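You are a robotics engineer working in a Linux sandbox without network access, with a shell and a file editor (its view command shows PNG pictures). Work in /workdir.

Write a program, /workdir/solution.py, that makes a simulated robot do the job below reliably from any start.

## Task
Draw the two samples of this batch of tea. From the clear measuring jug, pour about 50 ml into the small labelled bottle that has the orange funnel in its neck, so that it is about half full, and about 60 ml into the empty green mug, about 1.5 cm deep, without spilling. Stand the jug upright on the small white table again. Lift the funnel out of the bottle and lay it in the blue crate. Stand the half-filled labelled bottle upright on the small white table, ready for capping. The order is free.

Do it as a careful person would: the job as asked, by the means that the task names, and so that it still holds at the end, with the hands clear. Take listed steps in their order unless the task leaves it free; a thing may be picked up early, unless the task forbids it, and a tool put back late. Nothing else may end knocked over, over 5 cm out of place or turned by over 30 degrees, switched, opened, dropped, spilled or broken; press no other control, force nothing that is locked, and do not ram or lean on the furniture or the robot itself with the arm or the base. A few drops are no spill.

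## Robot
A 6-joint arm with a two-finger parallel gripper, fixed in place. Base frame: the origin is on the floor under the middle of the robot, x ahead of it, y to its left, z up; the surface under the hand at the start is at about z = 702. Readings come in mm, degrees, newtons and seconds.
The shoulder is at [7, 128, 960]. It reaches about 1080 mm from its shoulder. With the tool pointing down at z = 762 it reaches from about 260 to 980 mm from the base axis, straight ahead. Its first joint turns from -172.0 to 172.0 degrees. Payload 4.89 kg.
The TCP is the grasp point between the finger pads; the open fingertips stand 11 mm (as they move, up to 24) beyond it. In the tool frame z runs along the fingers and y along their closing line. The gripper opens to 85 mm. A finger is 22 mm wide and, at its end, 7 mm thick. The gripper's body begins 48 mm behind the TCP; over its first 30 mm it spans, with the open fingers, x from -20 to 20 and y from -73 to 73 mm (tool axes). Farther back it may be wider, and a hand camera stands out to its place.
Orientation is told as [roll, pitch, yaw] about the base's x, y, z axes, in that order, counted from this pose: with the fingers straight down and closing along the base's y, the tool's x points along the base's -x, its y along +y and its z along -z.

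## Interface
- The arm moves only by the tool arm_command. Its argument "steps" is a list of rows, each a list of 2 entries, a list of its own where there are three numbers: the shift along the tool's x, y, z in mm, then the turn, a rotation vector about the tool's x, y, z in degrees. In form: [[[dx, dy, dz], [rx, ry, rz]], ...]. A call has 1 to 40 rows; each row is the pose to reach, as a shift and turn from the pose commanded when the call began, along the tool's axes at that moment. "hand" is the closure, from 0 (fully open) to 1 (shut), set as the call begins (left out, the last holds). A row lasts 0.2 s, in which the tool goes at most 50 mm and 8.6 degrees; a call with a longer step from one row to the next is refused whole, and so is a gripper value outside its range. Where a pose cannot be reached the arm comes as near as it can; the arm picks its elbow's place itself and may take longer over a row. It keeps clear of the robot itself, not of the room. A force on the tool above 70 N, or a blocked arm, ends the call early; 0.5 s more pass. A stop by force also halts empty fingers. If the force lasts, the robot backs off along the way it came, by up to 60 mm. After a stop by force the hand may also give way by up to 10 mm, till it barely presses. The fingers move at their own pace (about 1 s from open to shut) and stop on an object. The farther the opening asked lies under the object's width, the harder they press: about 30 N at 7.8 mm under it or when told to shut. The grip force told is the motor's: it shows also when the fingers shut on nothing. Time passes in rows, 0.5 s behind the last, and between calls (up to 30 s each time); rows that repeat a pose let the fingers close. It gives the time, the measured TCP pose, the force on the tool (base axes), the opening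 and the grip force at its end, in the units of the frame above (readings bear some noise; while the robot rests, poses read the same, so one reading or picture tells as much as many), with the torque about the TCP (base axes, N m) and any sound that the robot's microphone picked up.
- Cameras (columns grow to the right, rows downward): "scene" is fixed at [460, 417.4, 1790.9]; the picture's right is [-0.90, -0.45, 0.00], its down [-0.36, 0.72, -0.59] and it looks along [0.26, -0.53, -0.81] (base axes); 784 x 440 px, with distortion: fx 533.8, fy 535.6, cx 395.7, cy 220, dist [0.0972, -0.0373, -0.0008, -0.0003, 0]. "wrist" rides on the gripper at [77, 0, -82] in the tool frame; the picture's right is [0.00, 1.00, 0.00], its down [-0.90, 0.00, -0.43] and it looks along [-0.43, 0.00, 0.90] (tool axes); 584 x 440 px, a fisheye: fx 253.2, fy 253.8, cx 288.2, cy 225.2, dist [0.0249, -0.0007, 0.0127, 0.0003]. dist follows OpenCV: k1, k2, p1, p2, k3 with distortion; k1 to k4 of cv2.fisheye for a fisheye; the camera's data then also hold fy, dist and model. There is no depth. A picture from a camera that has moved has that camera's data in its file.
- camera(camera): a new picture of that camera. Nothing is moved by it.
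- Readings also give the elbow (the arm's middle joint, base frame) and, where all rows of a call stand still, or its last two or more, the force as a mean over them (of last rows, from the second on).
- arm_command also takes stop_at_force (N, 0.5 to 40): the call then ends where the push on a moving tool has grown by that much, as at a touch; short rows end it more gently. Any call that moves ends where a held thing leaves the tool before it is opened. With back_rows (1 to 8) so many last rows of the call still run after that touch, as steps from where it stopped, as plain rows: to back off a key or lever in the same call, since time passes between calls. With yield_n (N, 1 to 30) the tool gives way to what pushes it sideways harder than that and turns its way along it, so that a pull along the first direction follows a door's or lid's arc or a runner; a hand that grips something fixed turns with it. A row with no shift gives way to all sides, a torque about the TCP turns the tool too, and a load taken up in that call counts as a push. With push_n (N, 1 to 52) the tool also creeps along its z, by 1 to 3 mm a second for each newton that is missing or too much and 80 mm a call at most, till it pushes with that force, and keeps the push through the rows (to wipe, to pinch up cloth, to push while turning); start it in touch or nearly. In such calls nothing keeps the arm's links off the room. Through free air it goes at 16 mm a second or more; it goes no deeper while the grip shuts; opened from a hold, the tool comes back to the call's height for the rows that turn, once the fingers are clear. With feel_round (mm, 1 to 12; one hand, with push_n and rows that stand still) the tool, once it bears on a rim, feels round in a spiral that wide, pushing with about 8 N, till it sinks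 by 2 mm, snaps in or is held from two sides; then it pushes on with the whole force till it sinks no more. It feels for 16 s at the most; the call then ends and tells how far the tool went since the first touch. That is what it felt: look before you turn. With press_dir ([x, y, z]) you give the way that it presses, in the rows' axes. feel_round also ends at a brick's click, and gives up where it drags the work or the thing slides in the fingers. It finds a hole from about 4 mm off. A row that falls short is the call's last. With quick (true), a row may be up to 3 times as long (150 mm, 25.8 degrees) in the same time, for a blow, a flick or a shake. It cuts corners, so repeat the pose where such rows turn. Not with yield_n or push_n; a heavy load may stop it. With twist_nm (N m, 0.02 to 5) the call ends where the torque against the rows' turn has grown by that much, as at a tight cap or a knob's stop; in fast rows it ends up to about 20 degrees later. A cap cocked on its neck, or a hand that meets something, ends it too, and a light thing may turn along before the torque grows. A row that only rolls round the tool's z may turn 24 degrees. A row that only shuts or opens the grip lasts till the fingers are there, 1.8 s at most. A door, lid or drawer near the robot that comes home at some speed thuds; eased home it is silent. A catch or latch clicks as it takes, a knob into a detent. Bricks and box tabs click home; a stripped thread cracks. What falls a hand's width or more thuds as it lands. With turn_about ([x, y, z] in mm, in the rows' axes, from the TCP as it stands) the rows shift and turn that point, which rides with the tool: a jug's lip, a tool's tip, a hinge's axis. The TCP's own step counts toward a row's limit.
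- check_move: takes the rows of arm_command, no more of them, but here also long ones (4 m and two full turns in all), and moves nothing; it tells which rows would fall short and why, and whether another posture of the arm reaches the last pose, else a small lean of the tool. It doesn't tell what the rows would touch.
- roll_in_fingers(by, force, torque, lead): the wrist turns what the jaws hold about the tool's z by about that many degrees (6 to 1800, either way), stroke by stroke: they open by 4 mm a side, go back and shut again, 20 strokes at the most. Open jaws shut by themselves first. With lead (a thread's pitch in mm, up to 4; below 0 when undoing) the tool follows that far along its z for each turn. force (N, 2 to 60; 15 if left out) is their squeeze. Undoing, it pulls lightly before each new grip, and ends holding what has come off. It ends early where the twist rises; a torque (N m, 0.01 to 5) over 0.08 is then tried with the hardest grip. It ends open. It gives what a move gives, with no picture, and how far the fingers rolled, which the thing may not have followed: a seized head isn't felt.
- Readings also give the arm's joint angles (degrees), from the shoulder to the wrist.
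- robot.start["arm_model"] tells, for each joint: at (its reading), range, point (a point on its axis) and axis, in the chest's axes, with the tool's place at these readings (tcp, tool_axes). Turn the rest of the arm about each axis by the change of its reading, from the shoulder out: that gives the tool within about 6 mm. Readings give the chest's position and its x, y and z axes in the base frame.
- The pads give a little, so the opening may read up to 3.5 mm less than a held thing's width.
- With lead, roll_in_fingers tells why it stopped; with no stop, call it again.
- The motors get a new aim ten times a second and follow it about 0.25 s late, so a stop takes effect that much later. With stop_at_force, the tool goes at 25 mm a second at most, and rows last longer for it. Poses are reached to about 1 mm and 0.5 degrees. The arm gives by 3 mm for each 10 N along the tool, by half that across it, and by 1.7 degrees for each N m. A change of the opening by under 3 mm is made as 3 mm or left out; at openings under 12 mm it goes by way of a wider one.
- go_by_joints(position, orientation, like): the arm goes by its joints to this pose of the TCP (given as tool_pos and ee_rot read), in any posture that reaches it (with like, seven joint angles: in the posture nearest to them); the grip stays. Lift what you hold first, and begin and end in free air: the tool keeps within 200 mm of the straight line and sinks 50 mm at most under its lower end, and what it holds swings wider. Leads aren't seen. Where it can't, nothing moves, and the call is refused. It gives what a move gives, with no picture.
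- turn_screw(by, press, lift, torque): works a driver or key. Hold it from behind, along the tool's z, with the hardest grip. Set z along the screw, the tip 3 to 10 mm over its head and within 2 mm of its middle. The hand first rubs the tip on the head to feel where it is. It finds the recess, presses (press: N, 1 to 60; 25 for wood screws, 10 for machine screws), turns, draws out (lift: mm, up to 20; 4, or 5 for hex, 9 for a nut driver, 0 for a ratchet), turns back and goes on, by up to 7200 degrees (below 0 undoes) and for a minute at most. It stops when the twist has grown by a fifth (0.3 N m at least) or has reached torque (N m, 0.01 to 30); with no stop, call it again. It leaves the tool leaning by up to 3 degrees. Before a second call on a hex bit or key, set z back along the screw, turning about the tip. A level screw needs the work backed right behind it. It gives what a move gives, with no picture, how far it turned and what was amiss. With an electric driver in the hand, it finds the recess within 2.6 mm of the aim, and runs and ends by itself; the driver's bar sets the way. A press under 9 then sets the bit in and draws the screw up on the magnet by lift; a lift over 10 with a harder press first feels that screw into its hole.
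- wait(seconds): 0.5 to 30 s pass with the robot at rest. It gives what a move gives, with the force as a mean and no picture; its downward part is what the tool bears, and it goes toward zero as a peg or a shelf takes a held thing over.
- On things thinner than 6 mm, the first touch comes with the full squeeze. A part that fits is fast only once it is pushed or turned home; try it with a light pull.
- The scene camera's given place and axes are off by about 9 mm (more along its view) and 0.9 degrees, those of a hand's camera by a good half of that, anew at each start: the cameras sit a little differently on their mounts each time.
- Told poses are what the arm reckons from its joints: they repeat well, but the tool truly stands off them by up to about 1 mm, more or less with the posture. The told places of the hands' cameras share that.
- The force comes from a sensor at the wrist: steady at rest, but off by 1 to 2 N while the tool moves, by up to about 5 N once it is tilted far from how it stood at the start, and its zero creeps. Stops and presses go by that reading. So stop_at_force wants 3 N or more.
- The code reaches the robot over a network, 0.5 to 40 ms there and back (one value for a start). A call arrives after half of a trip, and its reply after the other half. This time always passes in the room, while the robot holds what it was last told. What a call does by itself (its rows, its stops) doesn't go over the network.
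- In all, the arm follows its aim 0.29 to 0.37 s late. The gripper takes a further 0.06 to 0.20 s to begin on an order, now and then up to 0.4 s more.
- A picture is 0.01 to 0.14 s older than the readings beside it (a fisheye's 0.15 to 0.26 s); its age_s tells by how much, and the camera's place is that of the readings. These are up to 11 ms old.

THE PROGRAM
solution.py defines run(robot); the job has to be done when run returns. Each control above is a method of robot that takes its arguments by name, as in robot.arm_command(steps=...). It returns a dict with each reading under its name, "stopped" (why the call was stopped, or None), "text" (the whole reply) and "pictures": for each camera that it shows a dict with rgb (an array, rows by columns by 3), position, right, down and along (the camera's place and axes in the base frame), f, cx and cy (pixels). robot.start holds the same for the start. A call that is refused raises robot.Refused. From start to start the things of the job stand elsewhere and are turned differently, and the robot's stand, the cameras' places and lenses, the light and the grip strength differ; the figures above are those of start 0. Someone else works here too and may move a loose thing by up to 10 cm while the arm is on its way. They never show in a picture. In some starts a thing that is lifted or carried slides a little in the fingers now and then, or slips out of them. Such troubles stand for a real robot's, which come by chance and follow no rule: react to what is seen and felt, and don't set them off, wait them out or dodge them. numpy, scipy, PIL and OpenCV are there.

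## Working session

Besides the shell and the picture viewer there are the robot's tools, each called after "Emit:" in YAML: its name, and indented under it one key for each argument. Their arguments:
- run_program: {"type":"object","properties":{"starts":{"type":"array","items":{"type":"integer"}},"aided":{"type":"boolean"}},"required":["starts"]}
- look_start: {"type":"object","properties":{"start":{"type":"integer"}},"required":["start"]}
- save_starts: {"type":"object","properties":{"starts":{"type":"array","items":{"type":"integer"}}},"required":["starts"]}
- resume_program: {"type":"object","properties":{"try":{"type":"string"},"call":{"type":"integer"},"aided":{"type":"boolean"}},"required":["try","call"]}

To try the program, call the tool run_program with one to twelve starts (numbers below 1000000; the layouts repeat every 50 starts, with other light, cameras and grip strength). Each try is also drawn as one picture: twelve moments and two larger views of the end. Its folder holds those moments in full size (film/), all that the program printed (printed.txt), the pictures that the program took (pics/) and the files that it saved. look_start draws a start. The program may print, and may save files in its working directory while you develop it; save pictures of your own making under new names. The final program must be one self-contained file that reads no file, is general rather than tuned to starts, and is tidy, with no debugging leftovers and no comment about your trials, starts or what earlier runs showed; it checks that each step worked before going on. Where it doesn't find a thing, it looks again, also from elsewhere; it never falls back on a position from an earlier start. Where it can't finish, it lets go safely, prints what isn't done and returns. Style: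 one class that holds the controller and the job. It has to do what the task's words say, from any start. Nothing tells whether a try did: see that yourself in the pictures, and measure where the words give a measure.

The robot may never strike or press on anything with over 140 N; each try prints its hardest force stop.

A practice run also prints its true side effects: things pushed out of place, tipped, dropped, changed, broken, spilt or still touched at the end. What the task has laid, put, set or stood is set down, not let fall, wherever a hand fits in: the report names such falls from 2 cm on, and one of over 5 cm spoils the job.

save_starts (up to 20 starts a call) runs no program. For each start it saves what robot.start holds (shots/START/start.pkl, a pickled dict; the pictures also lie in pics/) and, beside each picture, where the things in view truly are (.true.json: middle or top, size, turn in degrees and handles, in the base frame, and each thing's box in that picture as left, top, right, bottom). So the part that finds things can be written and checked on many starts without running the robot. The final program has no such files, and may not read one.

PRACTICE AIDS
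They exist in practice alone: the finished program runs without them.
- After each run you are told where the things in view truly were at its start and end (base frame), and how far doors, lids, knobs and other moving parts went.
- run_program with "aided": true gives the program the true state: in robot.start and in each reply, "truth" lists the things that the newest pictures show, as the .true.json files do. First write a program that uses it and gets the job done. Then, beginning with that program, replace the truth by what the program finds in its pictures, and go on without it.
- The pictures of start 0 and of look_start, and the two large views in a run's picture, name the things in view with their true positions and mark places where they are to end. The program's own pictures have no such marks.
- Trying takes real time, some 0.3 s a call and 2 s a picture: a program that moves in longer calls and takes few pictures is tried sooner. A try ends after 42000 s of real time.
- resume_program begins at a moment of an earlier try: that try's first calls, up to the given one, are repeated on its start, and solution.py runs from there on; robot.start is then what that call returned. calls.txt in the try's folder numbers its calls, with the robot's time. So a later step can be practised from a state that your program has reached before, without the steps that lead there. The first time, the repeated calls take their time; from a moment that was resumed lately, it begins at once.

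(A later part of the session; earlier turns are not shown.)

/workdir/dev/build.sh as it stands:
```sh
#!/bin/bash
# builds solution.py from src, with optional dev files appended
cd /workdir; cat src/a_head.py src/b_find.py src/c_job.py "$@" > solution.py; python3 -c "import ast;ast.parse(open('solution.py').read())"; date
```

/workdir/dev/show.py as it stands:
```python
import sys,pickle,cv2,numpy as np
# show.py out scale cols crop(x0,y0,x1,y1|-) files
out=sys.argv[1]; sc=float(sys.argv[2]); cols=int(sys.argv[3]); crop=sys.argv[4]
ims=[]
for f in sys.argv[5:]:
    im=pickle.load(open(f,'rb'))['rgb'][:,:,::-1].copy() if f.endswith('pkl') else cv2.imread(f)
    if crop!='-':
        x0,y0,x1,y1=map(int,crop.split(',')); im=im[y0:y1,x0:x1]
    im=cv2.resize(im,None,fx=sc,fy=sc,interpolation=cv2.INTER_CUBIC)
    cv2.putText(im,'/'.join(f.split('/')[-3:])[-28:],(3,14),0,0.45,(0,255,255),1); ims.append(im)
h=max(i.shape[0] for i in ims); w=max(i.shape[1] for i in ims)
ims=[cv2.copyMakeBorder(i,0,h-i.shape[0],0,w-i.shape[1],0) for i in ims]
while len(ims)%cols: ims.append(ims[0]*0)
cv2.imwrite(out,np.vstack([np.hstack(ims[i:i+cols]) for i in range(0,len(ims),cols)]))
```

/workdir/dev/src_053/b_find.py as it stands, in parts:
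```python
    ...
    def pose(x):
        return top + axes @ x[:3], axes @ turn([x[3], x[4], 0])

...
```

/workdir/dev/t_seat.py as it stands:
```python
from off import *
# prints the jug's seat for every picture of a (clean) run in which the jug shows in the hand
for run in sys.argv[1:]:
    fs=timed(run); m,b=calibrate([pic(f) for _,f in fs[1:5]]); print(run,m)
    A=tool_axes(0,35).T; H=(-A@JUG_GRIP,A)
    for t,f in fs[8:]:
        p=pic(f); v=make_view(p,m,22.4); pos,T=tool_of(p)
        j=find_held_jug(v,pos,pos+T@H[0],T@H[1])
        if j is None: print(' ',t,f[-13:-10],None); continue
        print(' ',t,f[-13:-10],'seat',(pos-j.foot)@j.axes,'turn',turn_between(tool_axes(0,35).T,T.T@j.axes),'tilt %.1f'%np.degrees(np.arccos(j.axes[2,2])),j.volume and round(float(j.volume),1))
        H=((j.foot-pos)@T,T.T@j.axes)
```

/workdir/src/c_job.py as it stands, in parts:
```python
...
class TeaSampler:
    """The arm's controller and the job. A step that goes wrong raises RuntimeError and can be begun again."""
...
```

View /tmp/a.png

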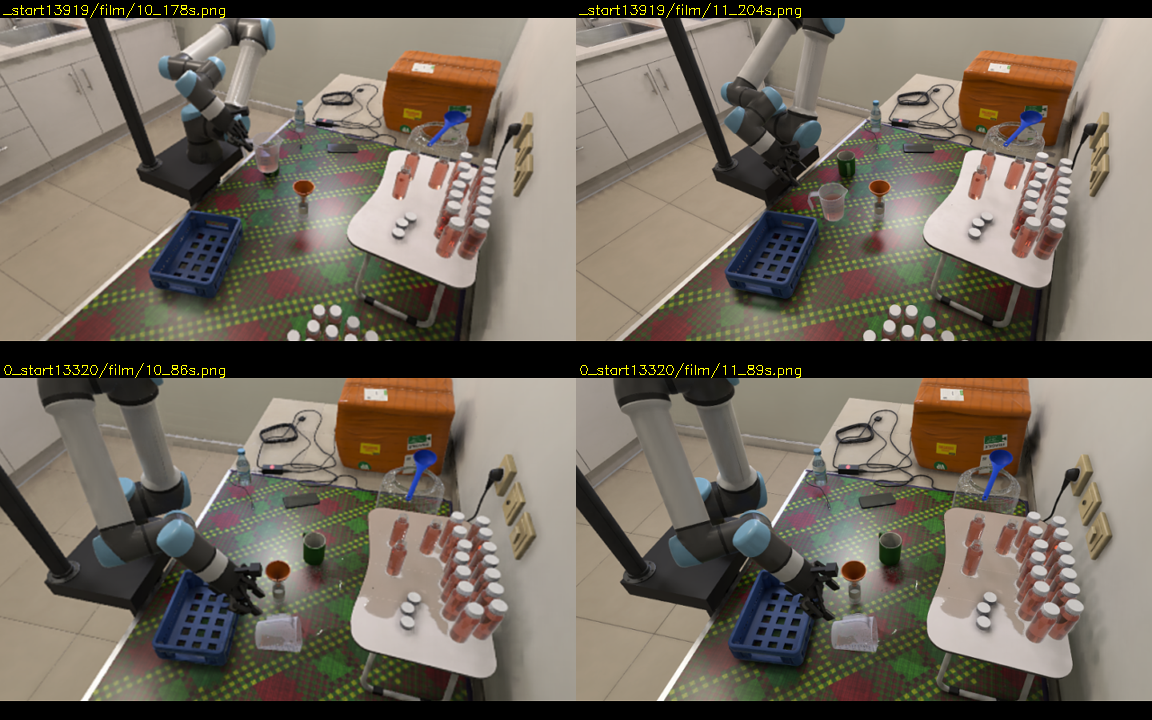

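```bash
cd /workdir && dev/build.sh && awk 'length>120{print FILENAME": "FNR}' solution.py; diff dev/cand_053.py solution.py; rm -rf dev/src_061; cp -r src dev/src_061; cp solution.py dev/cand_061.py
```

```text
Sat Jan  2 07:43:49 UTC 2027
159c159
<     return brim_tilt(volume) + 2.5 + amount / 6.8 + max(volume - 295, 0) / 43
---
>     return brim_tilt(volume) + 2.5 + amount / 6.8 + max(volume - 295, 0) / 50
659a660
> SWUNG_JUG_POINTS = np.vstack([JUG_GRIP + 1.2 * (JUG_POINTS - JUG_GRIP) @ jug_axes(0, a).T for a in (0, 30, 60, 90)])
723a725
>             stop = self.reply["stopped"]
725,726c727,728
<             if self.reply["stopped"]:
<                 return self.reply["stopped"]
---
>             if stop:
>                 return stop
772,773d773
<         if self.holds("jug") and self.pose[0][2] > goal[0][2] + 10:
<             raise RuntimeError("the jug bears too early to be level")
797a798,799
>         if self.held and self.reply["gripper_force"] < 2:           # a second reading, before the fingers are opened
>             self.read(self.robot.wait(seconds=0.5))
999,1001c1001,1002
<         """Lifts the gripped jug a little, and stands it down again if it has not come along with the hand."""
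<         gripped = self.pose
<         self.move(raised(gripped, JUG_LIFT), 6)
---
>         """Lifts the gripped jug and draws it to the table's edge by feel. If it slides, it is stood down again."""
>         self.move(raised(self.pose, JUG_LIFT), 6)
1003,1006c1004,1010
<         if self.has_slid():
<             self.follow(between(self.pose, gripped, np.linspace(0, 1, 17)[1:]), stop_at_force=10)
<             self.release()
<             raise RuntimeError("the jug slid in the fingers as it was lifted")
---
>         if not self.has_slid():
>             came_down = self.follow(line(self.pose, self.porch(0), 5, 2), stop_at_force=3)
>             self.gauge(self.look())
>             if not (came_down or self.has_slid()):
>                 return
>         self.stand_jug()
>         raise RuntimeError("the jug slid in the fingers as it was lifted")
1198a1203,1217
>     def stand_jug(self):
>         """From near the table's top, stands the held jug in its place. One that bears early has slid again."""
>         for _ in range(3):
>             goal = self.standing_pose(self.least_tilt())
>             over = raised(goal, max(self.pose[0][2] - goal[0][2], 12))
>             risen = at_height(self.pose[0], over[0][2]), over[1]
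>             self.travel(line(self.pose, risen, 8, 3) + line(risen, over, 22, 4))
>             self.touch_down(goal, 4.0)
>             if self.pose[0][2] < goal[0][2] + 10:
>                 self.level_jug()
>                 self.release()
>                 return
>             self.gauge(self.look())
>         raise RuntimeError("the jug bears too early to be level")
> 
1205,1209c1224
<             goal = self.standing_pose(self.least_tilt())
<             self.move(raised(goal, JUG_LIFT), 22, 4)
<             self.touch_down(goal, 4.0)
<             self.level_jug()
<             self.release()
---
>             self.stand_jug()
1421c1436
<         """Puts what is still held on a free part of the bench."""
---
>         """Puts what is still held on a free part of the bench; the jug with room for any way that it may hang."""
1423a1439,1440
>         if self.holds("jug"):
>             self.held.points = SWUNG_JUG_POINTS
1432c1449
<         self.touch_down(poses[1], 4.0)
---
>         self.touch_down(raised(poses[1], -80), 4.0)
```

Emit:
run_program:
  starts: [15003,15117,15206,15314,15422,15525,15630,15738,15841,15946,16009,16135]

```text
start 15003: the program ran to its end; ended at 230 s after 143 calls; force stops 0; side effects: none; picture: runs/061_start15003/film.png
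truly, at the start (base frame, mm): measuring jug middle [907.0, 81.0, 1009.0], turned 10.0 degrees; labelled sample bottle middle [570.0, -100.0, 756.0], turned -90.0 degrees; tasting mug middle [534.0, 55.0, 749.0], turned -72.0 degrees; white lap table top [965.0, -100.0, 949.0], turned -90.0 degrees; small orange funnel middle [570.0, -100.0, 815.0], turned -90.0 degrees; crate top [304.0, -443.0, 714.0], turned 102.0 degrees; open tea bottle middle [892.0, -5.0, 1003.0], turned -20.0 degrees; open tea bottle middle [890.0, -105.0, 1003.0], turned 50.0 degrees
truly, at the end (base frame, mm): measuring jug middle [909.0, 82.0, 1009.0], turned 9.0 degrees; labelled sample bottle middle [864.0, -282.0, 1003.0], turned -132.0 degrees; tasting mug middle [534.0, 55.0, 749.0], turned -72.0 degrees; white lap table top [965.0, -100.0, 949.0], turned -90.0 degrees; small orange funnel middle [274.0, -473.0, 735.0], turned -37.0 degrees; crate top [304.0, -443.0, 714.0], turned 102.0 degrees; white screw cap middle [927.0, -259.0, 956.0], turned -30.0 degrees; open tea bottle middle [890.0, -105.0, 1003.0], turned 50.0 degrees; white screw cap middle [927.0, -220.0, 956.0], turned 120.0 degrees; white screw cap middle [942.0, -186.0, 956.0], turned -90.0 degrees; white screw cap middle [1025.0, -207.0, 1053.0], turned 145.0 degrees; white screw cap middle [1038.0, -260.0, 1053.0], turned -168.0 degrees; open tea bottle middle [892.0, -5.0, 1003.0], turned -20.0 degrees; white screw cap middle [1024.0, -162.0, 1053.0], turned 98.0 degrees; small tea bottle middle [1025.0, -207.0, 1003.0], turned 145.0 degrees; white lap table middle [956.0, -101.0, 932.0], turned -90.0 degrees
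truly, parts that move: right table leg turns from 0 (shut) to 99 (open) degrees: -0 at the start, -0 to -0 on the way, -0 at the end; left table leg turns from 0 (shut) to 99 (open) degrees: -0 at the start, -0 to -0 on the way, -0 at the end
Poured 63 ml into the mug.
Poured 51 ml into the funnel.
The job is done.

start 15117: the program ran to its end; ended at 286 s after 182 calls; force stops 0; side effects: none; picture: runs/061_start15117/film.png
truly, at the start (base frame, mm): measuring jug middle [874.0, 146.0, 1009.0], turned 179.0 degrees; labelled sample bottle middle [570.0, -50.0, 756.0], turned -90.0 degrees; tasting mug middle [342.0, -18.0, 749.0], turned -108.0 degrees; small orange funnel middle [570.0, -50.0, 815.0], turned -90.0 degrees; crate top [515.0, -359.0, 714.0], turned 7.0 degrees; open tea bottle middle [890.0, -55.0, 1003.0], turned 50.0 degrees; open tea bottle middle [892.0, 45.0, 1003.0], turned -20.0 degrees; white screw cap middle [927.0, -170.0, 956.0], turned 120.0 degrees; white screw cap middle [927.0, -209.0, 956.0], turned -30.0 degrees; white screw cap middle [942.0, -136.0, 956.0], turned -90.0 degrees
truly, at the end (base frame, mm): measuring jug middle [860.0, 138.0, 1009.0], turned 18.0 degrees; labelled sample bottle middle [864.0, -236.0, 1003.0], turned -135.0 degrees; tasting mug middle [342.0, -18.0, 749.0], turned -108.0 degrees; white lap table top [965.0, -50.0, 949.0], turned -90.0 degrees; small orange funnel middle [482.0, -328.0, 735.0], turned -133.0 degrees; crate top [515.0, -359.0, 714.0], turned 7.0 degrees; white screw cap middle [927.0, -209.0, 956.0], turned -30.0 degrees; open tea bottle middle [890.0, -55.0, 1003.0], turned 50.0 degrees; white screw cap middle [927.0, -170.0, 956.0], turned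 120.0 degrees; white screw cap middle [942.0, -136.0, 956.0], turned -90.0 degrees; white screw cap middle [1025.0, -157.0, 1053.0], turned 145.0 degrees; white screw cap middle [1038.0, -210.0, 1053.0], turned -168.0 degrees; white screw cap middle [1024.0, -112.0, 1053.0], turned 98.0 degrees; open tea bottle middle [892.0, 45.0, 1003.0], turned -20.0 degrees; small tea bottle middle [1025.0, -157.0, 1003.0], turned 145.0 degrees; white lap table middle [956.0, -51.0, 932.0], turned -90.0 degrees
truly, parts that move: right table leg turns from 0 (shut) to 99 (open) degrees: -0 at the start, -0 to -0 on the way, -0 at the end; left table leg turns from 0 (shut) to 99 (open) degrees: -0 at the start, -0 to -0 on the way, -0 at the end
Poured 63 ml into the mug.
Poured 49 ml into the funnel.
The job is done.

start 15206: the program ran to its end; ended at 241 s after 146 calls; force stops 0; side effects: none; picture: runs/061_start15206/film.png
truly, at the start (base frame, mm): measuring jug middle [907.0, 181.0, 1009.0], turned 10.0 degrees; labelled sample bottle middle [570.0, 0.0, 756.0], turned -90.0 degrees; tasting mug middle [555.0, 220.0, 749.0], turned -96.0 degrees; white lap table top [965.0, 0.0, 949.0], turned -90.0 degrees; small orange funnel middle [570.0, 0.0, 815.0], turned -90.0 degrees; crate top [399.0, -191.0, 714.0], turned 95.0 degrees; blue bottle cap middle [256.0, 574.0, 862.0], turned -70.0 degrees
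truly, at the end (base frame, mm): measuring jug middle [909.0, 182.0, 1009.0], turned 10.0 degrees; labelled sample bottle middle [864.0, -184.0, 1003.0], turned -137.0 degrees; tasting mug middle [555.0, 220.0, 749.0], turned -96.0 degrees; white lap table top [965.0, 0.0, 949.0], turned -90.0 degrees; small orange funnel middle [365.0, -221.0, 735.0], turned -44.0 degrees; crate top [399.0, -191.0, 714.0], turned 95.0 degrees; white screw cap middle [927.0, -159.0, 956.0], turned -30.0 degrees; white screw cap middle [927.0, -120.0, 956.0], turned 120.0 degrees; open tea bottle middle [890.0, -5.0, 1003.0], turned 50.0 degrees; white screw cap middle [942.0, -86.0, 956.0], turned -90.0 degrees; white screw cap middle [1025.0, -107.0, 1053.0], turned 145.0 degrees; white screw cap middle [1038.0, -160.0, 1053.0], turned -168.0 degrees; white screw cap middle [1024.0, -62.0, 1053.0], turned 98.0 degrees; open tea bottle middle [892.0, 95.0, 1003.0], turned -20.0 degrees; small tea bottle middle [1025.0, -107.0, 1003.0], turned 145.0 degrees; small tea bottle middle [1038.0, -160.0, 1003.0], turned -168.0 degrees
truly, parts that move: right table leg turns from 0 (shut) to 99 (open) degrees: -0 at the start, -0 to -0 on the way, -0 at the end
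Poured 59 ml into the mug.
Poured 55 ml into the funnel.
The job is done.

start 15314: the program ran to its end; ended at 224 s after 142 calls; force stops 0; side effects: none; picture: runs/061_start15314/film.png
truly, at the start (base frame, mm): measuring jug middle [957.0, 181.0, 1009.0], turned 10.0 degrees; labelled sample bottle middle [620.0, 0.0, 756.0], turned -90.0 degrees; tasting mug middle [645.0, 186.0, 749.0], turned -135.0 degrees; white lap table top [1015.0, 0.0, 949.0], turned -90.0 degrees; small orange funnel middle [620.0, 0.0, 815.0], turned -90.0 degrees; crate top [519.0, -469.0, 714.0], turned 30.0 degrees
truly, at the end (base frame, mm): measuring jug middle [959.0, 181.0, 1009.0], turned 11.0 degrees; labelled sample bottle middle [912.0, -172.0, 1003.0], turned -136.0 degrees; tasting mug middle [645.0, 186.0, 749.0], turned -135.0 degrees; white lap table top [1015.0, 0.0, 949.0], turned -90.0 degrees; small orange funnel middle [488.0, -435.0, 735.0], turned -117.0 degrees; white screw cap middle [977.0, -159.0, 956.0], turned -30.0 degrees; open tea bottle middle [940.0, -5.0, 1003.0], turned 50.0 degrees; white screw cap middle [977.0, -120.0, 956.0], turned 120.0 degrees; white screw cap middle [992.0, -86.0, 956.0], turned -90.0 degrees; white screw cap middle [1075.0, -107.0, 1053.0], turned 145.0 degrees; white screw cap middle [1088.0, -160.0, 1053.0], turned -168.0 degrees; open tea bottle middle [942.0, 95.0, 1003.0], turned -20.0 degrees; white screw cap middle [1074.0, -62.0, 1053.0], turned 98.0 degrees; small tea bottle middle [1075.0, -107.0, 1003.0], turned 145.0 degrees; white lap table middle [1006.0, -1.0, 932.0], turned -90.0 degrees; small tea bottle middle [1088.0, -160.0, 1003.0], turned -168.0 degrees
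truly, parts that move: phone side button slides from 0 (shut) to 1 (open) mm: -0 at the start, -0 to -0 on the way, -0 at the end; right table leg turns from 0 (shut) to 99 (open) degrees: -0 at the start, -0 to -0 on the way, -0 at the end; left table leg turns from 0 (shut) to 99 (open) degrees: -0 at the start, -0 to -0 on the way, -0 at the end
Poured 63 ml into the mug.
Poured 54 ml into the funnel.
The job is done.

start 15422: the program ran to its end; ended at 228 s after 139 calls; force stops 0; side effects: none; picture: runs/061_start15422/film.png
truly, at the start (base frame, mm): measuring jug middle [957.0, 131.0, 1009.0], turned 10.0 degrees; labelled sample bottle middle [620.0, -50.0, 756.0], turned -90.0 degrees; tasting mug middle [417.0, 71.0, 749.0], turned -64.0 degrees; white lap table top [1015.0, -50.0, 949.0], turned -90.0 degrees; small orange funnel middle [620.0, -50.0, 815.0], turned -90.0 degrees; crate top [413.0, -244.0, 714.0], turned -73.0 degrees
truly, at the end (base frame, mm): measuring jug middle [959.0, 130.0, 1009.0], turned 10.0 degrees; labelled sample bottle middle [922.0, -243.0, 1003.0], turned -147.0 degrees; tasting mug middle [417.0, 71.0, 749.0], turned -64.0 degrees; white lap table top [1015.0, -50.0, 949.0], turned -90.0 degrees; small orange funnel middle [381.0, -278.0, 735.0], turned -32.0 degrees; crate top [413.0, -244.0, 714.0], turned -73.0 degrees; white screw cap middle [977.0, -209.0, 956.0], turned -30.0 degrees; white screw cap middle [977.0, -170.0, 956.0], turned 120.0 degrees; open tea bottle middle [940.0, -55.0, 1003.0], turned 50.0 degrees; white screw cap middle [992.0, -136.0, 956.0], turned -90.0 degrees; white screw cap middle [1075.0, -157.0, 1053.0], turned 145.0 degrees; white screw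 cap middle [1088.0, -210.0, 1053.0], turned -168.0 degrees; white screw cap middle [1074.0, -112.0, 1053.0], turned 98.0 degrees; small tea bottle middle [1075.0, -157.0, 1003.0], turned 145.0 degrees; open tea bottle middle [942.0, 45.0, 1003.0], turned -20.0 degrees; small tea bottle middle [1088.0, -210.0, 1003.0], turned -168.0 degrees
truly, parts that move: right table leg turns from 0 (shut) to 99 (open) degrees: -0 at the start, -0 to -0 on the way, -0 at the end; left table leg turns from 0 (shut) to 99 (open) degrees: -0 at the start, -0 to -0 on the way, -0 at the end
Poured 59 ml into the mug.
Poured 53 ml into the funnel.
The job is done.

start 15525: the program ran to its end; ended at 367 s after 224 calls; force stops 0; side effects: none; picture: runs/061_start15525/film.png
truly, at the start (base frame, mm): measuring jug middle [909.0, 132.0, 1009.0], turned -180.0 degrees; labelled sample bottle middle [570.0, -50.0, 756.0], turned -90.0 degrees; tasting mug middle [478.0, 154.0, 749.0], turned 64.0 degrees; white lap table top [965.0, -50.0, 949.0], turned -90.0 degrees; small orange funnel middle [570.0, -50.0, 815.0], turned -90.0 degrees; crate top [384.0, -206.0, 714.0], turned -99.0 degrees
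truly, at the end (base frame, mm): measuring jug middle [877.0, 123.0, 1009.0], turned 20.0 degrees; labelled sample bottle middle [865.0, -240.0, 1003.0], turned -139.0 degrees; tasting mug middle [478.0, 154.0, 749.0], turned 64.0 degrees; white lap table top [965.0, -50.0, 949.0], turned -90.0 degrees; small orange funnel middle [353.0, -174.0, 735.0], turned -123.0 degrees; crate top [384.0, -206.0, 714.0], turned -99.0 degrees; white screw cap middle [927.0, -209.0, 956.0], turned -30.0 degrees; white screw cap middle [927.0, -170.0, 956.0], turned 120.0 degrees; open tea bottle middle [890.0, -55.0, 1003.0], turned 50.0 degrees; white screw cap middle [942.0, -136.0, 956.0], turned -90.0 degrees; white screw cap middle [1025.0, -157.0, 1053.0], turned 145.0 degrees; white screw cap middle [1038.0, -210.0, 1053.0], turned -168.0 degrees; white screw cap middle [1024.0, -112.0, 1053.0], turned 98.0 degrees; small tea bottle middle [1025.0, -157.0, 1003.0], turned 145.0 degrees; open tea bottle middle [892.0, 45.0, 1003.0], turned -20.0 degrees; small tea bottle middle [1038.0, -210.0, 1003.0], turned -168.0 degrees
truly, parts that move: left table leg turns from 0 (shut) to 99 (open) degrees: -0 at the start, -0 to -0 on the way, -0 at the end
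Poured 59 ml into the mug.
Poured 54 ml into the funnel.
The job is done.

start 15630: the program ran to its end; ended at 233 s after 146 calls; force stops 0; side effects: none; picture: runs/061_start15630/film.png
truly, at the start (base frame, mm): measuring jug middle [907.0, 131.0, 1009.0], turned 10.0 degrees; labelled sample bottle middle [570.0, -50.0, 756.0], turned -90.0 degrees; tasting mug middle [578.0, 183.0, 749.0], turned 10.0 degrees; white lap table top [965.0, -50.0, 949.0], turned -90.0 degrees; small orange funnel middle [570.0, -50.0, 815.0], turned -90.0 degrees; crate top [544.0, -364.0, 714.0], turned 134.0 degrees
truly, at the end (base frame, mm): measuring jug middle [909.0, 132.0, 1009.0], turned 10.0 degrees; labelled sample bottle middle [862.0, -229.0, 1003.0], turned -136.0 degrees; tasting mug middle [578.0, 183.0, 749.0], turned 10.0 degrees; white lap table top [965.0, -50.0, 949.0], turned -90.0 degrees; small orange funnel middle [557.0, -331.0, 735.0], turned 178.0 degrees; white screw cap middle [927.0, -209.0, 956.0], turned -30.0 degrees; open tea bottle middle [890.0, -55.0, 1003.0], turned 50.0 degrees; white screw cap middle [927.0, -170.0, 956.0], turned 120.0 degrees; white screw cap middle [942.0, -136.0, 956.0], turned -90.0 degrees; white screw cap middle [1025.0, -157.0, 1053.0], turned 145.0 degrees; white screw cap middle [1038.0, -210.0, 1053.0], turned -168.0 degrees; open tea bottle middle [892.0, 45.0, 1003.0], turned -20.0 degrees; white screw cap middle [1024.0, -112.0, 1053.0], turned 98.0 degrees; small tea bottle middle [1025.0, -157.0, 1003.0], turned 145.0 degrees; white lap table middle [956.0, -51.0, 932.0], turned -90.0 degrees; small tea bottle middle [1038.0, -210.0, 1003.0], turned -168.0 degrees
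truly, parts that move: right table leg turns from 0 (shut) to 99 (open) degrees: -0 at the start, -0 to -0 on the way, -0 at the end
Poured 65 ml into the mug.
Poured 52 ml into the funnel.
The job is done.

start 15738: the program ran to its end; ended at 235 s after 148 calls; force stops 0; side effects: none; picture: runs/061_start15738/film.png
truly, at the start (base frame, mm): measuring jug middle [907.0, 131.0, 1009.0], turned 10.0 degrees; labelled sample bottle middle [570.0, -50.0, 756.0], turned -90.0 degrees; tasting mug middle [703.0, 143.0, 749.0], turned 112.0 degrees; small orange funnel middle [570.0, -50.0, 815.0], turned -90.0 degrees; crate top [528.0, -395.0, 714.0], turned -112.0 degrees; open tea bottle middle [890.0, -55.0, 1003.0], turned 50.0 degrees
truly, at the end (base frame, mm): measuring jug middle [908.0, 132.0, 1009.0], turned 10.0 degrees; labelled sample bottle middle [860.0, -224.0, 1003.0], turned -134.0 degrees; tasting mug middle [703.0, 143.0, 749.0], turned 112.0 degrees; white lap table top [965.0, -50.0, 949.0], turned -90.0 degrees; small orange funnel middle [491.0, -367.0, 735.0], turned -129.0 degrees; crate top [528.0, -395.0, 714.0], turned -112.0 degrees; open tea bottle middle [890.0, -55.0, 1003.0], turned 50.0 degrees; white screw cap middle [927.0, -209.0, 956.0], turned -30.0 degrees; white screw cap middle [927.0, -170.0, 956.0], turned 120.0 degrees; white screw cap middle [942.0, -136.0, 956.0], turned -90.0 degrees; white screw cap middle [1025.0, -157.0, 1053.0], turned 145.0 degrees; open tea bottle middle [892.0, 45.0, 1003.0], turned -20.0 degrees; white screw cap middle [1038.0, -210.0, 1053.0], turned -168.0 degrees; white screw cap middle [1024.0, -112.0, 1053.0], turned 98.0 degrees; small tea bottle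 middle [1025.0, -157.0, 1003.0], turned 145.0 degrees; white lap table middle [956.0, -51.0, 932.0], turned -90.0 degrees
truly, parts that move: left table leg turns from 0 (shut) to 99 (open) degrees: -0 at the start, -0 to -0 on the way, -0 at the end; right table leg turns from 0 (shut) to 99 (open) degrees: -0 at the start, -0 to -0 on the way, -0 at the end
Poured 61 ml into the mug.
Poured 50 ml into the funnel.
The job is done.

start 15841: the program ran to its end; ended at 235 s after 149 calls; force stops 0; side effects: none; picture: runs/061_start15841/film.png
truly, at the start (base frame, mm): measuring jug middle [907.0, 131.0, 1009.0], turned 10.0 degrees; labelled sample bottle middle [570.0, -50.0, 756.0], turned -90.0 degrees; tasting mug middle [463.0, 180.0, 749.0], turned -7.0 degrees; white lap table top [965.0, -50.0, 949.0], turned -90.0 degrees; small orange funnel middle [570.0, -50.0, 815.0], turned -90.0 degrees; crate top [562.0, -380.0, 714.0], turned -109.0 degrees
truly, at the end (base frame, mm): measuring jug middle [909.0, 132.0, 1009.0], turned 10.0 degrees; labelled sample bottle middle [866.0, -240.0, 1003.0], turned -135.0 degrees; tasting mug middle [463.0, 180.0, 749.0], turned -7.0 degrees; white lap table top [965.0, -50.0, 949.0], turned -90.0 degrees; small orange funnel middle [526.0, -353.0, 735.0], turned -126.0 degrees; crate top [562.0, -380.0, 714.0], turned -109.0 degrees; white screw cap middle [927.0, -209.0, 956.0], turned -30.0 degrees; white screw cap middle [927.0, -170.0, 956.0], turned 120.0 degrees; open tea bottle middle [890.0, -55.0, 1003.0], turned 50.0 degrees; white screw cap middle [942.0, -136.0, 956.0], turned -90.0 degrees; white screw cap middle [1025.0, -157.0, 1053.0], turned 145.0 degrees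; white screw cap middle [1038.0, -210.0, 1053.0], turned -168.0 degrees; white screw cap middle [1024.0, -112.0, 1053.0], turned 98.0 degrees; small tea bottle middle [1025.0, -157.0, 1003.0], turned 145.0 degrees; open tea bottle middle [892.0, 45.0, 1003.0], turned -20.0 degrees; small tea bottle middle [1038.0, -210.0, 1003.0], turned -168.0 degrees
truly, parts that move: left table leg turns from 0 (shut) to 99 (open) degrees: -0 at the start, -0 to -0 on the way, -0 at the end; right table leg turns from 0 (shut) to 99 (open) degrees: -0 at the start, -0 to -0 on the way, -0 at the end
Poured 60 ml into the mug.
Poured 53 ml into the funnel.
The job is done.

start 15946: the program ran to its end; ended at 570 s after 374 calls; force stops 0; side effects: funnel bottle tipped; spilled 10 ml or g; funnel was dragged, not carried; something was spilt; picture: runs/061_start15946/film.png
truly, at the start (base frame, mm): measuring jug middle [907.0, 131.0, 1009.0], turned 10.0 degrees; labelled sample bottle middle [570.0, -50.0, 756.0], turned -90.0 degrees; tasting mug middle [434.0, 96.0, 749.0], turned 121.0 degrees; white lap table top [965.0, -50.0, 949.0], turned -90.0 degrees; small orange funnel middle [570.0, -50.0, 815.0], turned -90.0 degrees; crate top [429.0, -260.0, 714.0], turned -106.0 degrees
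truly, at the end (base frame, mm): measuring jug middle [914.0, 129.0, 1009.0], turned 16.0 degrees; labelled sample bottle middle [636.0, -36.0, 721.0], turned -79.0 degrees; tasting mug middle [434.0, 96.0, 749.0], turned 121.0 degrees; white lap table top [965.0, -50.0, 949.0], turned -90.0 degrees; small orange funnel middle [705.0, -22.0, 728.0], turned -80.0 degrees; crate top [429.0, -260.0, 714.0], turned -106.0 degrees
truly, parts that move: left table leg turns from 0 (shut) to 99 (open) degrees: -0 at the start, -0 to -0 on the way, -0 at the end; phone side button slides from 0 (shut) to 1 (open) mm: -0 at the start, -0 to -0 on the way, -0 at the end
Trouble: the jug slid in the fingers as it was lifted.
Poured 61 ml into the mug.
Trouble: the jug has slid in the fingers.
Trouble: the jug has slid in the fingers.
Trouble: the funnel and the tea did not both show with the jug in hand.
Trouble: the mug, the funnel and the crate were not all found.
Trouble: the mug, the funnel and the crate were not all found.
Not done: pour the bottle's sample; stand the jug on the white table; lay the funnel in the crate; stand the bottle on the white table.

start 16009: the program ran to its end; ended at 242 s after 152 calls; force stops 0; side effects: none; picture: runs/061_start16009/film.png
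truly, at the start (base frame, mm): measuring jug middle [907.0, 131.0, 1009.0], turned 10.0 degrees; labelled sample bottle middle [570.0, -50.0, 756.0], turned -90.0 degrees; tasting mug middle [465.0, 150.0, 749.0], turned -29.0 degrees; small orange funnel middle [570.0, -50.0, 815.0], turned -90.0 degrees; crate top [391.0, -375.0, 714.0], turned -69.0 degrees
truly, at the end (base frame, mm): measuring jug middle [909.0, 132.0, 1009.0], turned 10.0 degrees; labelled sample bottle middle [864.0, -231.0, 1003.0], turned -135.0 degrees; tasting mug middle [465.0, 150.0, 749.0], turned -29.0 degrees; white lap table top [965.0, -50.0, 949.0], turned -90.0 degrees; small orange funnel middle [360.0, -407.0, 735.0], turned -30.0 degrees; crate top [391.0, -375.0, 714.0], turned -69.0 degrees; white screw cap middle [927.0, -209.0, 956.0], turned -30.0 degrees; open tea bottle middle [890.0, -55.0, 1003.0], turned 50.0 degrees; white screw cap middle [927.0, -170.0, 956.0], turned 120.0 degrees; white screw cap middle [942.0, -136.0, 956.0], turned -90.0 degrees; white screw cap middle [1025.0, -157.0, 1053.0], turned 145.0 degrees; white screw cap middle [1038.0, -210.0, 1053.0], turned -168.0 degrees; open tea bottle middle [892.0, 45.0, 1003.0], turned -20.0 degrees; white screw cap middle [1024.0, -112.0, 1053.0], turned 98.0 degrees; small tea bottle middle [1025.0, -157.0, 1003.0], turned 145.0 degrees; white lap table middle [956.0, -51.0, 932.0], turned -90.0 degrees
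truly, parts that move: left table leg turns from 0 (shut) to 99 (open) degrees: -0 at the start, -0 to -0 on the way, -0 at the end; right table leg turns from 0 (shut) to 99 (open) degrees: -0 at the start, -0 to -0 on the way, -0 at the end
Poured 60 ml into the mug.
Poured 52 ml into the funnel.
The job is done.

start 16135: the program ran to its end; ended at 235 s after 149 calls; force stops 0; side effects: none; picture: runs/061_start16135/film.png
truly, at the start (base frame, mm): measuring jug middle [907.0, 131.0, 1009.0], turned 10.0 degrees; labelled sample bottle middle [570.0, -50.0, 756.0], turned -90.0 degrees; tasting mug middle [381.0, 171.0, 749.0], turned -1.0 degrees; white lap table top [965.0, -50.0, 949.0], turned -90.0 degrees; small orange funnel middle [570.0, -50.0, 815.0], turned -90.0 degrees; crate top [294.0, -349.0, 714.0], turned 141.0 degrees
truly, at the end (base frame, mm): measuring jug middle [909.0, 132.0, 1009.0], turned 9.0 degrees; labelled sample bottle middle [867.0, -242.0, 1003.0], turned -136.0 degrees; tasting mug middle [381.0, 171.0, 749.0], turned -1.0 degrees; white lap table top [965.0, -50.0, 949.0], turned -90.0 degrees; small orange funnel middle [262.0, -371.0, 735.0], turned -62.0 degrees; crate top [294.0, -349.0, 714.0], turned 141.0 degrees; white screw cap middle [927.0, -209.0, 956.0], turned -30.0 degrees; white screw cap middle [927.0, -170.0, 956.0], turned 120.0 degrees; open tea bottle middle [890.0, -55.0, 1003.0], turned 50.0 degrees; white screw cap middle [942.0, -136.0, 956.0], turned -90.0 degrees; white screw cap middle [1025.0, -157.0, 1053.0], turned 145.0 degrees; white screw cap middle [1038.0, -210.0, 1053.0], turned -168.0 degrees; white screw cap middle [1024.0, -112.0, 1053.0],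 turned 98.0 degrees; small tea bottle middle [1025.0, -157.0, 1003.0], turned 145.0 degrees; open tea bottle middle [892.0, 45.0, 1003.0], turned -20.0 degrees; small tea bottle middle [1038.0, -210.0, 1003.0], turned -168.0 degrees
truly, parts that move: right table leg turns from 0 (shut) to 99 (open) degrees: -0 at the start, -0 to -0 on the way, -0 at the end; left table leg turns from 0 (shut) to 99 (open) degrees: -0 at the start, -0 to -0 on the way, -0 at the end
Poured 60 ml into the mug.
Poured 52 ml into the funnel.
The job is done.
```

```bash
cd /workdir; cmp solution.py dev/cand_061.py && echo same; cd dev && python3 t_seat.py ../runs/061_start15946 2>&1 | cut -c1-130
```

```text
same
../runs/061_start15946 [-2.1  1.   3.3  0.4  0.5  0.1]
  28.1 028 None
  39.1 037 seat [-67.9   0.  112.7] turn [-0.6  5.4  0. ] tilt 5.9 373.0
  57.2 051 None
  59.6 055 None
  62.1 058 None
  64.9 062 None
  67.3 066 None
  78.7 075 seat [-65.4   0.3  97.4] turn [-0.4  0.9  0.1] tilt 0.8 372.3
  86.3 079 seat [-65.3   0.3  98.9] turn [-0.1 -0.3  0.1] tilt 1.4 372.0
  90.0 082 seat [-65.3   0.3  98.5] turn [0.1 0.  0.1] tilt 0.6 371.4
  95.9 088 seat [-65.3   0.3  98.6] turn [ 0.  -0.   0.1] tilt 0.4 369.0
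  100.5 093 seat [-65.3   0.3  98.6] turn [0.  0.  0.1] tilt 0.1 368.8
  106.2 098 seat [-65.4   0.4  98.6] turn [0.1 0.1 0.1] tilt 0.3 368.8
  115.4 105 seat [-66.4   0.3 100. ] turn [0.  3.8 0.1] tilt 36.1 353.0
  116.8 107 seat [-66.4   0.3 100. ] turn [0.  3.8 0.1] tilt 33.2 None
  130.4 116 seat [-66.5   0.3 100.3] turn [0.1 3.6 0.1] tilt 0.3 308.1
  135.9 121 seat [-66.6   0.3 100.6] turn [0.2 3.5 0.1] tilt 0.3 306.4
  141.6 125 seat [-66.5   0.3  99.9] turn [-0.2  3.9  0.1] tilt 0.4 307.3
  155.8 131 seat [-66.8   0.3 101.3] turn [0.  6.  0.1] tilt 41.1 291.6
  157.3 133 seat [-66.9   0.3 101.4] turn [0.1 6.  0.1] tilt 39.3 292.4
  169.8 142 seat [-69.5   0.3 102.6] turn [ 0.2 20.9  0.1] tilt 15.1 None
  172.9 145 seat [-69.5   0.2 102.5] turn [ 0.1 21.1  0.1] tilt 1.1 256.8
  177.3 148 seat [-69.3   0.3 102.3] turn [ 0.3 21.4  0. ] tilt 1.2 259.7
  194.6 158 None
  197.4 161 None
  199.8 165 None
  205.1 169 None
  207.5 172 None
  209.9 175 None
  212.8 179 None
  215.2 183 None
  226.5 191 seat [-65.2   0.2  96.6] turn [-0.4  0.7 -0. ] tilt 1.0 261.8
  234.4 194 seat [-65.2   0.2  98. ] turn [-0.2 -0.5 -0. ] tilt 1.1 258.6
  238.0 198 seat [-65.1   0.2  97.8] turn [ 0.1 -0.3 -0. ] tilt 0.3 257.7
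  243.4 202 seat [-65.3   0.3  97.9] turn [ 0.1 -0.4 -0. ] tilt 0.4 254.9
  249.9 207 seat [-66.1   0.3  99.2] turn [ 0.1  2.5 -0. ] tilt 2.8 255.7
  254.5 211 seat [-66.6   0.2  99.7] turn [0.1 4.8 0. ] tilt 2.7 256.0
  259.6 215 seat [-66.6   0.2 100.1] turn [0.  4.6 0. ] tilt 0.5 255.9
  266.1 220 seat [-66.6   0.2 100. ] turn [-0.1  4.7  0. ] tilt 0.1 256.0
  273.2 225 seat [-66.6   0.2  99.8] turn [0.  4.9 0. ] tilt 0.2 256.2
  280.8 230 seat [-67.7   0.2 101.2] turn [ 0.2  8.9 -0. ] tilt 3.8 256.4
  289.3 234 seat [-68.9   0.2 102.4] turn [ 0.4 16.  -0. ] tilt 11.0 256.3
  298.5 239 seat [-69.1   0.2 102.6] turn [ 0.2 15.9  0. ] tilt 0.3 257.7
  304.6 243 seat [-69.    0.2 101.9] turn [ 0.  16.3  0. ] tilt 0.7 258.7
  309.3 247 seat [-69.3   0.2 102.7] turn [-0.1 18.4  0. ] tilt 2.0 55.1
  311.5 250 seat [-69.3   0.2 102.7] turn [-0.2 18.4  0.1] tilt 0.2 259.3
  320.4 254 seat [-69.    0.2 102.8] turn [ 0.3 18.6 -0. ] tilt 0.8 259.5
  337.4 263 None
  340.2 266 None
  342.6 269 None
  347.9 273 None
  350.3 276 None
  353.0 280 None
  364.5 288 seat [-65.2   0.2  96.4] turn [-0.1  1.  -0. ] tilt 1.4 262.7
  372.6 291 seat [-66.3   0.2  99.6] turn [-0.1  3.7 -0. ] tilt 2.4 258.9
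  376.3 295 seat [-66.2   0.2  99.4] turn [ 0.   3.9 -0. ] tilt 0.2 257.9
  381.6 299 seat [-67.    0.2 100.5] turn [ 0.  6. -0.] tilt 2.0 254.6
  390.1 303 seat [-67.    0.2 100.5] turn [ 0.  6. -0.] tilt 2.3 255.5
  394.8 307 seat [-66.9   0.1 100.2] turn [ 0.   6.2 -0. ] tilt 0.2 255.8
  399.9 312 seat [-66.9   0.1 100.7] turn [ 0.  6. -0.] tilt 0.3 256.1
  406.3 316 seat [-66.9   0.2 100.5] turn [-0.1  6.1 -0. ] tilt 0.2 256.2
  413.4 321 seat [-66.8   0.1 100.4] turn [ 0.1  6.1 -0. ] tilt 0.1 256.3
  421.1 326 seat [-67.1   0.2 100.7] turn [ 0.1  6.  -0. ] tilt 0.4 256.1
  427.6 330 seat [-66.9   0.2 100.4] turn [ 0.4  6.1 -0.1] tilt 0.4 254.7
  434.7 334 seat [-67.    0.2 100.6] turn [ 0.1  6.1 -0. ] tilt 0.3 256.2
  440.8 338 seat [-67.1   0.1 100.7] turn [-0.1  6.  -0. ] tilt 0.1 255.6
  445.3 343 seat [-67.    0.1 100.7] turn [-0.1  6.  -0. ] tilt 0.2 256.1
  454.4 346 seat [-67.7   0.1 101.3] turn [ 0.  10.4 -0. ] tilt 4.3 257.3
  471.5 355 None
  473.9 358 None
  476.3 361 None
  484.7 367 None
  491.5 370 None
  496.0 374 None
  500.5 377 None
  504.8 380 None
  509.8 383 None
  515.6 386 None
  521.9 390 None
  529.6 395 None
  533.5 398 None
  538.0 401 None
  542.2 404 None
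  546.5 407 None
  551.5 411 None
  557.2 414 None
  563.4 417 None
```

View /workdir/runs/061_start15946/film.png

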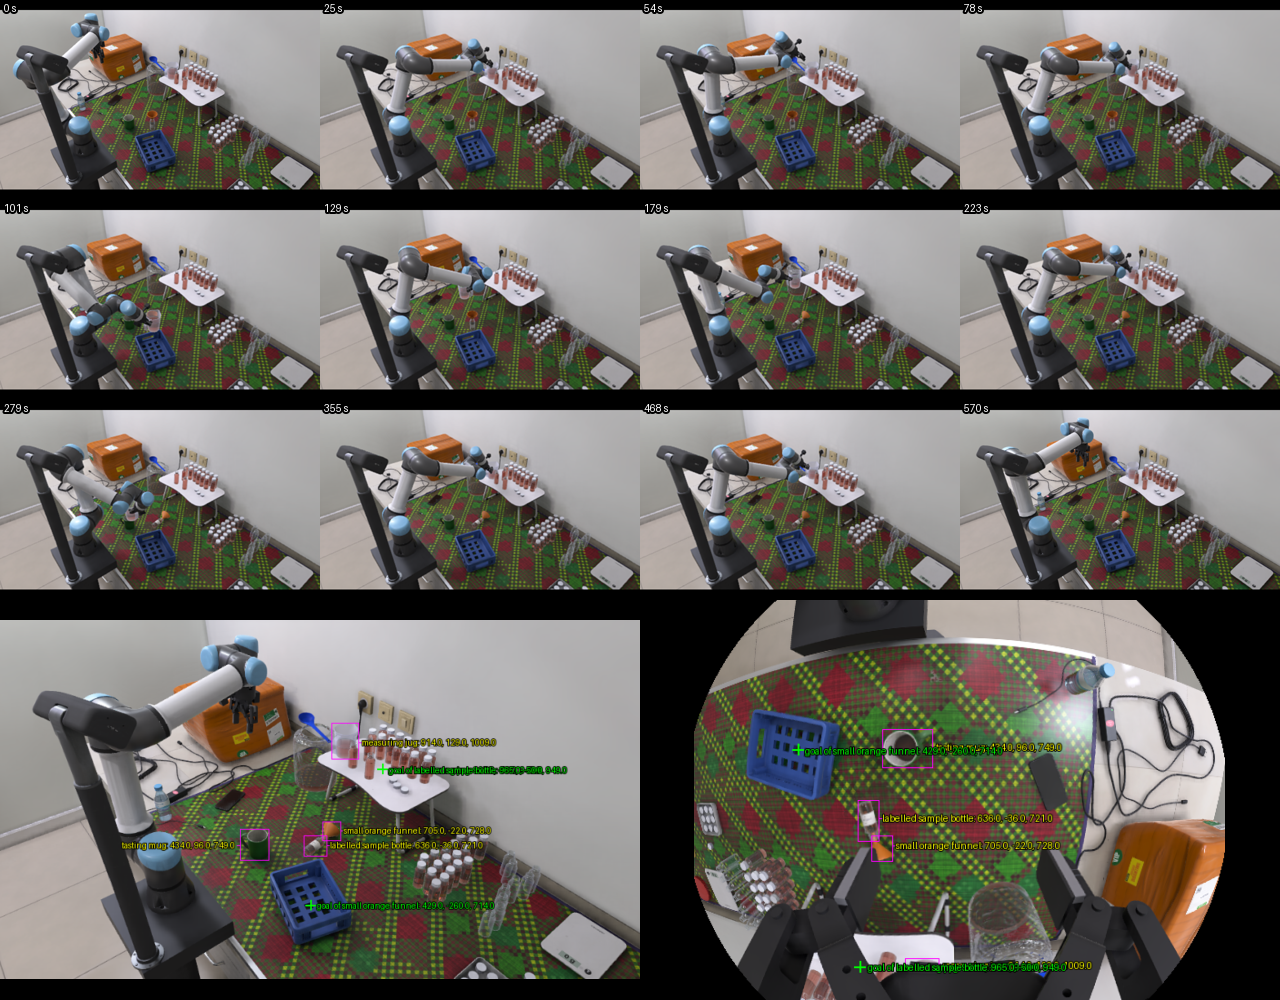

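```bash
cd /workdir && awk '$2>155 && $2<173' runs/061_start15946/calls.txt; P=runs/061_start15946/pics; python3 dev/show.py /tmp/a.png 1 2 - $P/133_wrist.png $P/142_wrist.png; cat $P/133_wrist.json $P/142_wrist.json | cut -c1-400
```

```text
107 155.8 s wait
108 155.8 s camera
109 157.2 s arm_command
110 157.3 s camera
111 159.7 s arm_command
112 161.2 s wait
113 165.3 s arm_command
114 165.3 s check_move
115 168.1 s arm_command
116 169.8 s wait
117 169.8 s camera
118 171.9 s arm_command
119 172.9 s wait
120 172.9 s camera
{"position": [523.8, -53.1, 1027.6], "right": [0.068, -0.9977, 0.0027], "down": [-0.9123, -0.0611, 0.4049], "along": [-0.4038, -0.03, -0.9143], "f": 253.2, "cx": 288.2, "cy": 225.2, "fy": 253.8, "dist": [0.0249, -0.0007, 0.0127, 0.0003], "model": "fisheye", "age_s": 0.232}{"position": [448.9, 58.9, 1096.8], "right": [0.5581, -0.8298, -0.0017], "down": [-0.8007, -0.5381, -0.2632], "along": [0.2175,
```

View /tmp/a.png

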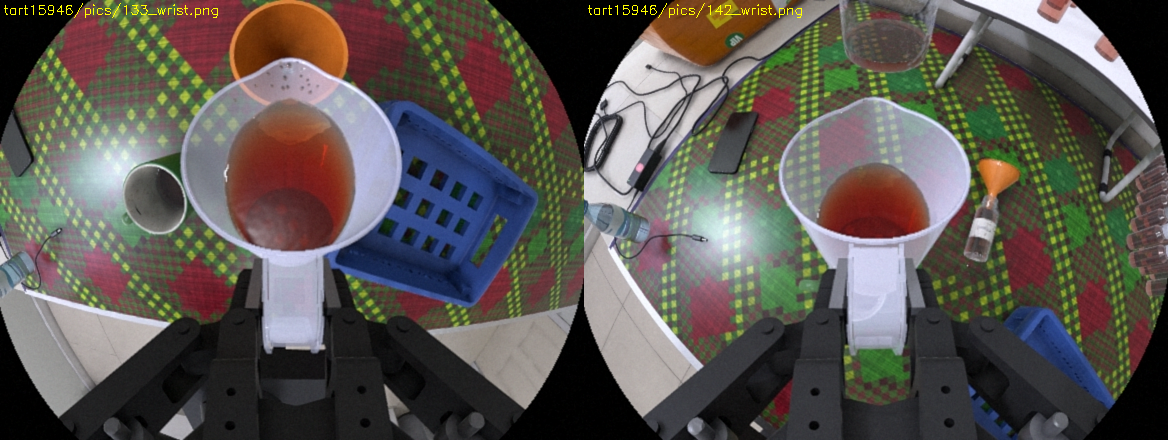

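```bash
cd /workdir && cat > /tmp/x1.py <<'E'

def run(robot):
    s = TeaSampler(robot)
    r = robot.camera(camera="wrist")
    print(s.reply['clock'], s.pose[0], [(t['name'], t.get('centre'), t.get('tilt')) for t in r.get('truth', []) if any(k in t['name'] for k in ('jug', 'funnel', 'sample'))])
E
dev/build.sh /tmp/x1.py
```

```text
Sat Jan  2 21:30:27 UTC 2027
```

Emit:
resume_program:
  try: "061_start15946"
  call: 112
  aided: true

```text
start 15946: the program ran to its end; ended at 161 s after 1 calls; force stops 0; side effects: jug tipped; funnel bottle tipped; spilled 10 ml or g; jug is still touched; funnel was dragged, not carried; something was spilt; picture: runs/062_start15946/film.png
truly, at the start (base frame, mm): measuring jug middle [907.0, 131.0, 1009.0], turned 10.0 degrees; labelled sample bottle middle [570.0, -50.0, 756.0], turned -90.0 degrees; tasting mug middle [434.0, 96.0, 749.0], turned 121.0 degrees; white lap table top [965.0, -50.0, 949.0], turned -90.0 degrees; small orange funnel middle [570.0, -50.0, 815.0], turned -90.0 degrees; crate top [429.0, -260.0, 714.0], turned -106.0 degrees
truly, at the end (base frame, mm): measuring jug middle [463.0, -58.0, 872.0], turned 4.0 degrees; tasting mug middle [434.0, 96.0, 749.0], turned 121.0 degrees; white lap table top [965.0, -50.0, 949.0], turned -90.0 degrees; small orange funnel middle [705.0, -22.0, 728.0], turned -80.0 degrees; crate top [429.0, -260.0, 714.0], turned -106.0 degrees; bottle crate middle [429.0, -260.0, 745.0], turned -106.0 degrees; open tea bottle middle [890.0, -55.0, 1003.0], turned 50.0 degrees
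truly, parts that move: left table leg turns from 0 (shut) to 99 (open) degrees: -0 at the start, -0 to -0 on the way, -0 at the end
161.2 [446.8 -58.9 939.6] [('measuring jug', [463.0, -58.0, 872.0], 39), ('labelled sample bottle', [636.0, -36.0, 721.0], 90), ('small orange funnel', [705.0, -22.0, 728.0], 73)]
```

```bash
cd /workdir && cp dev/cand_061.py solution.py
```

```text
(no output)
```

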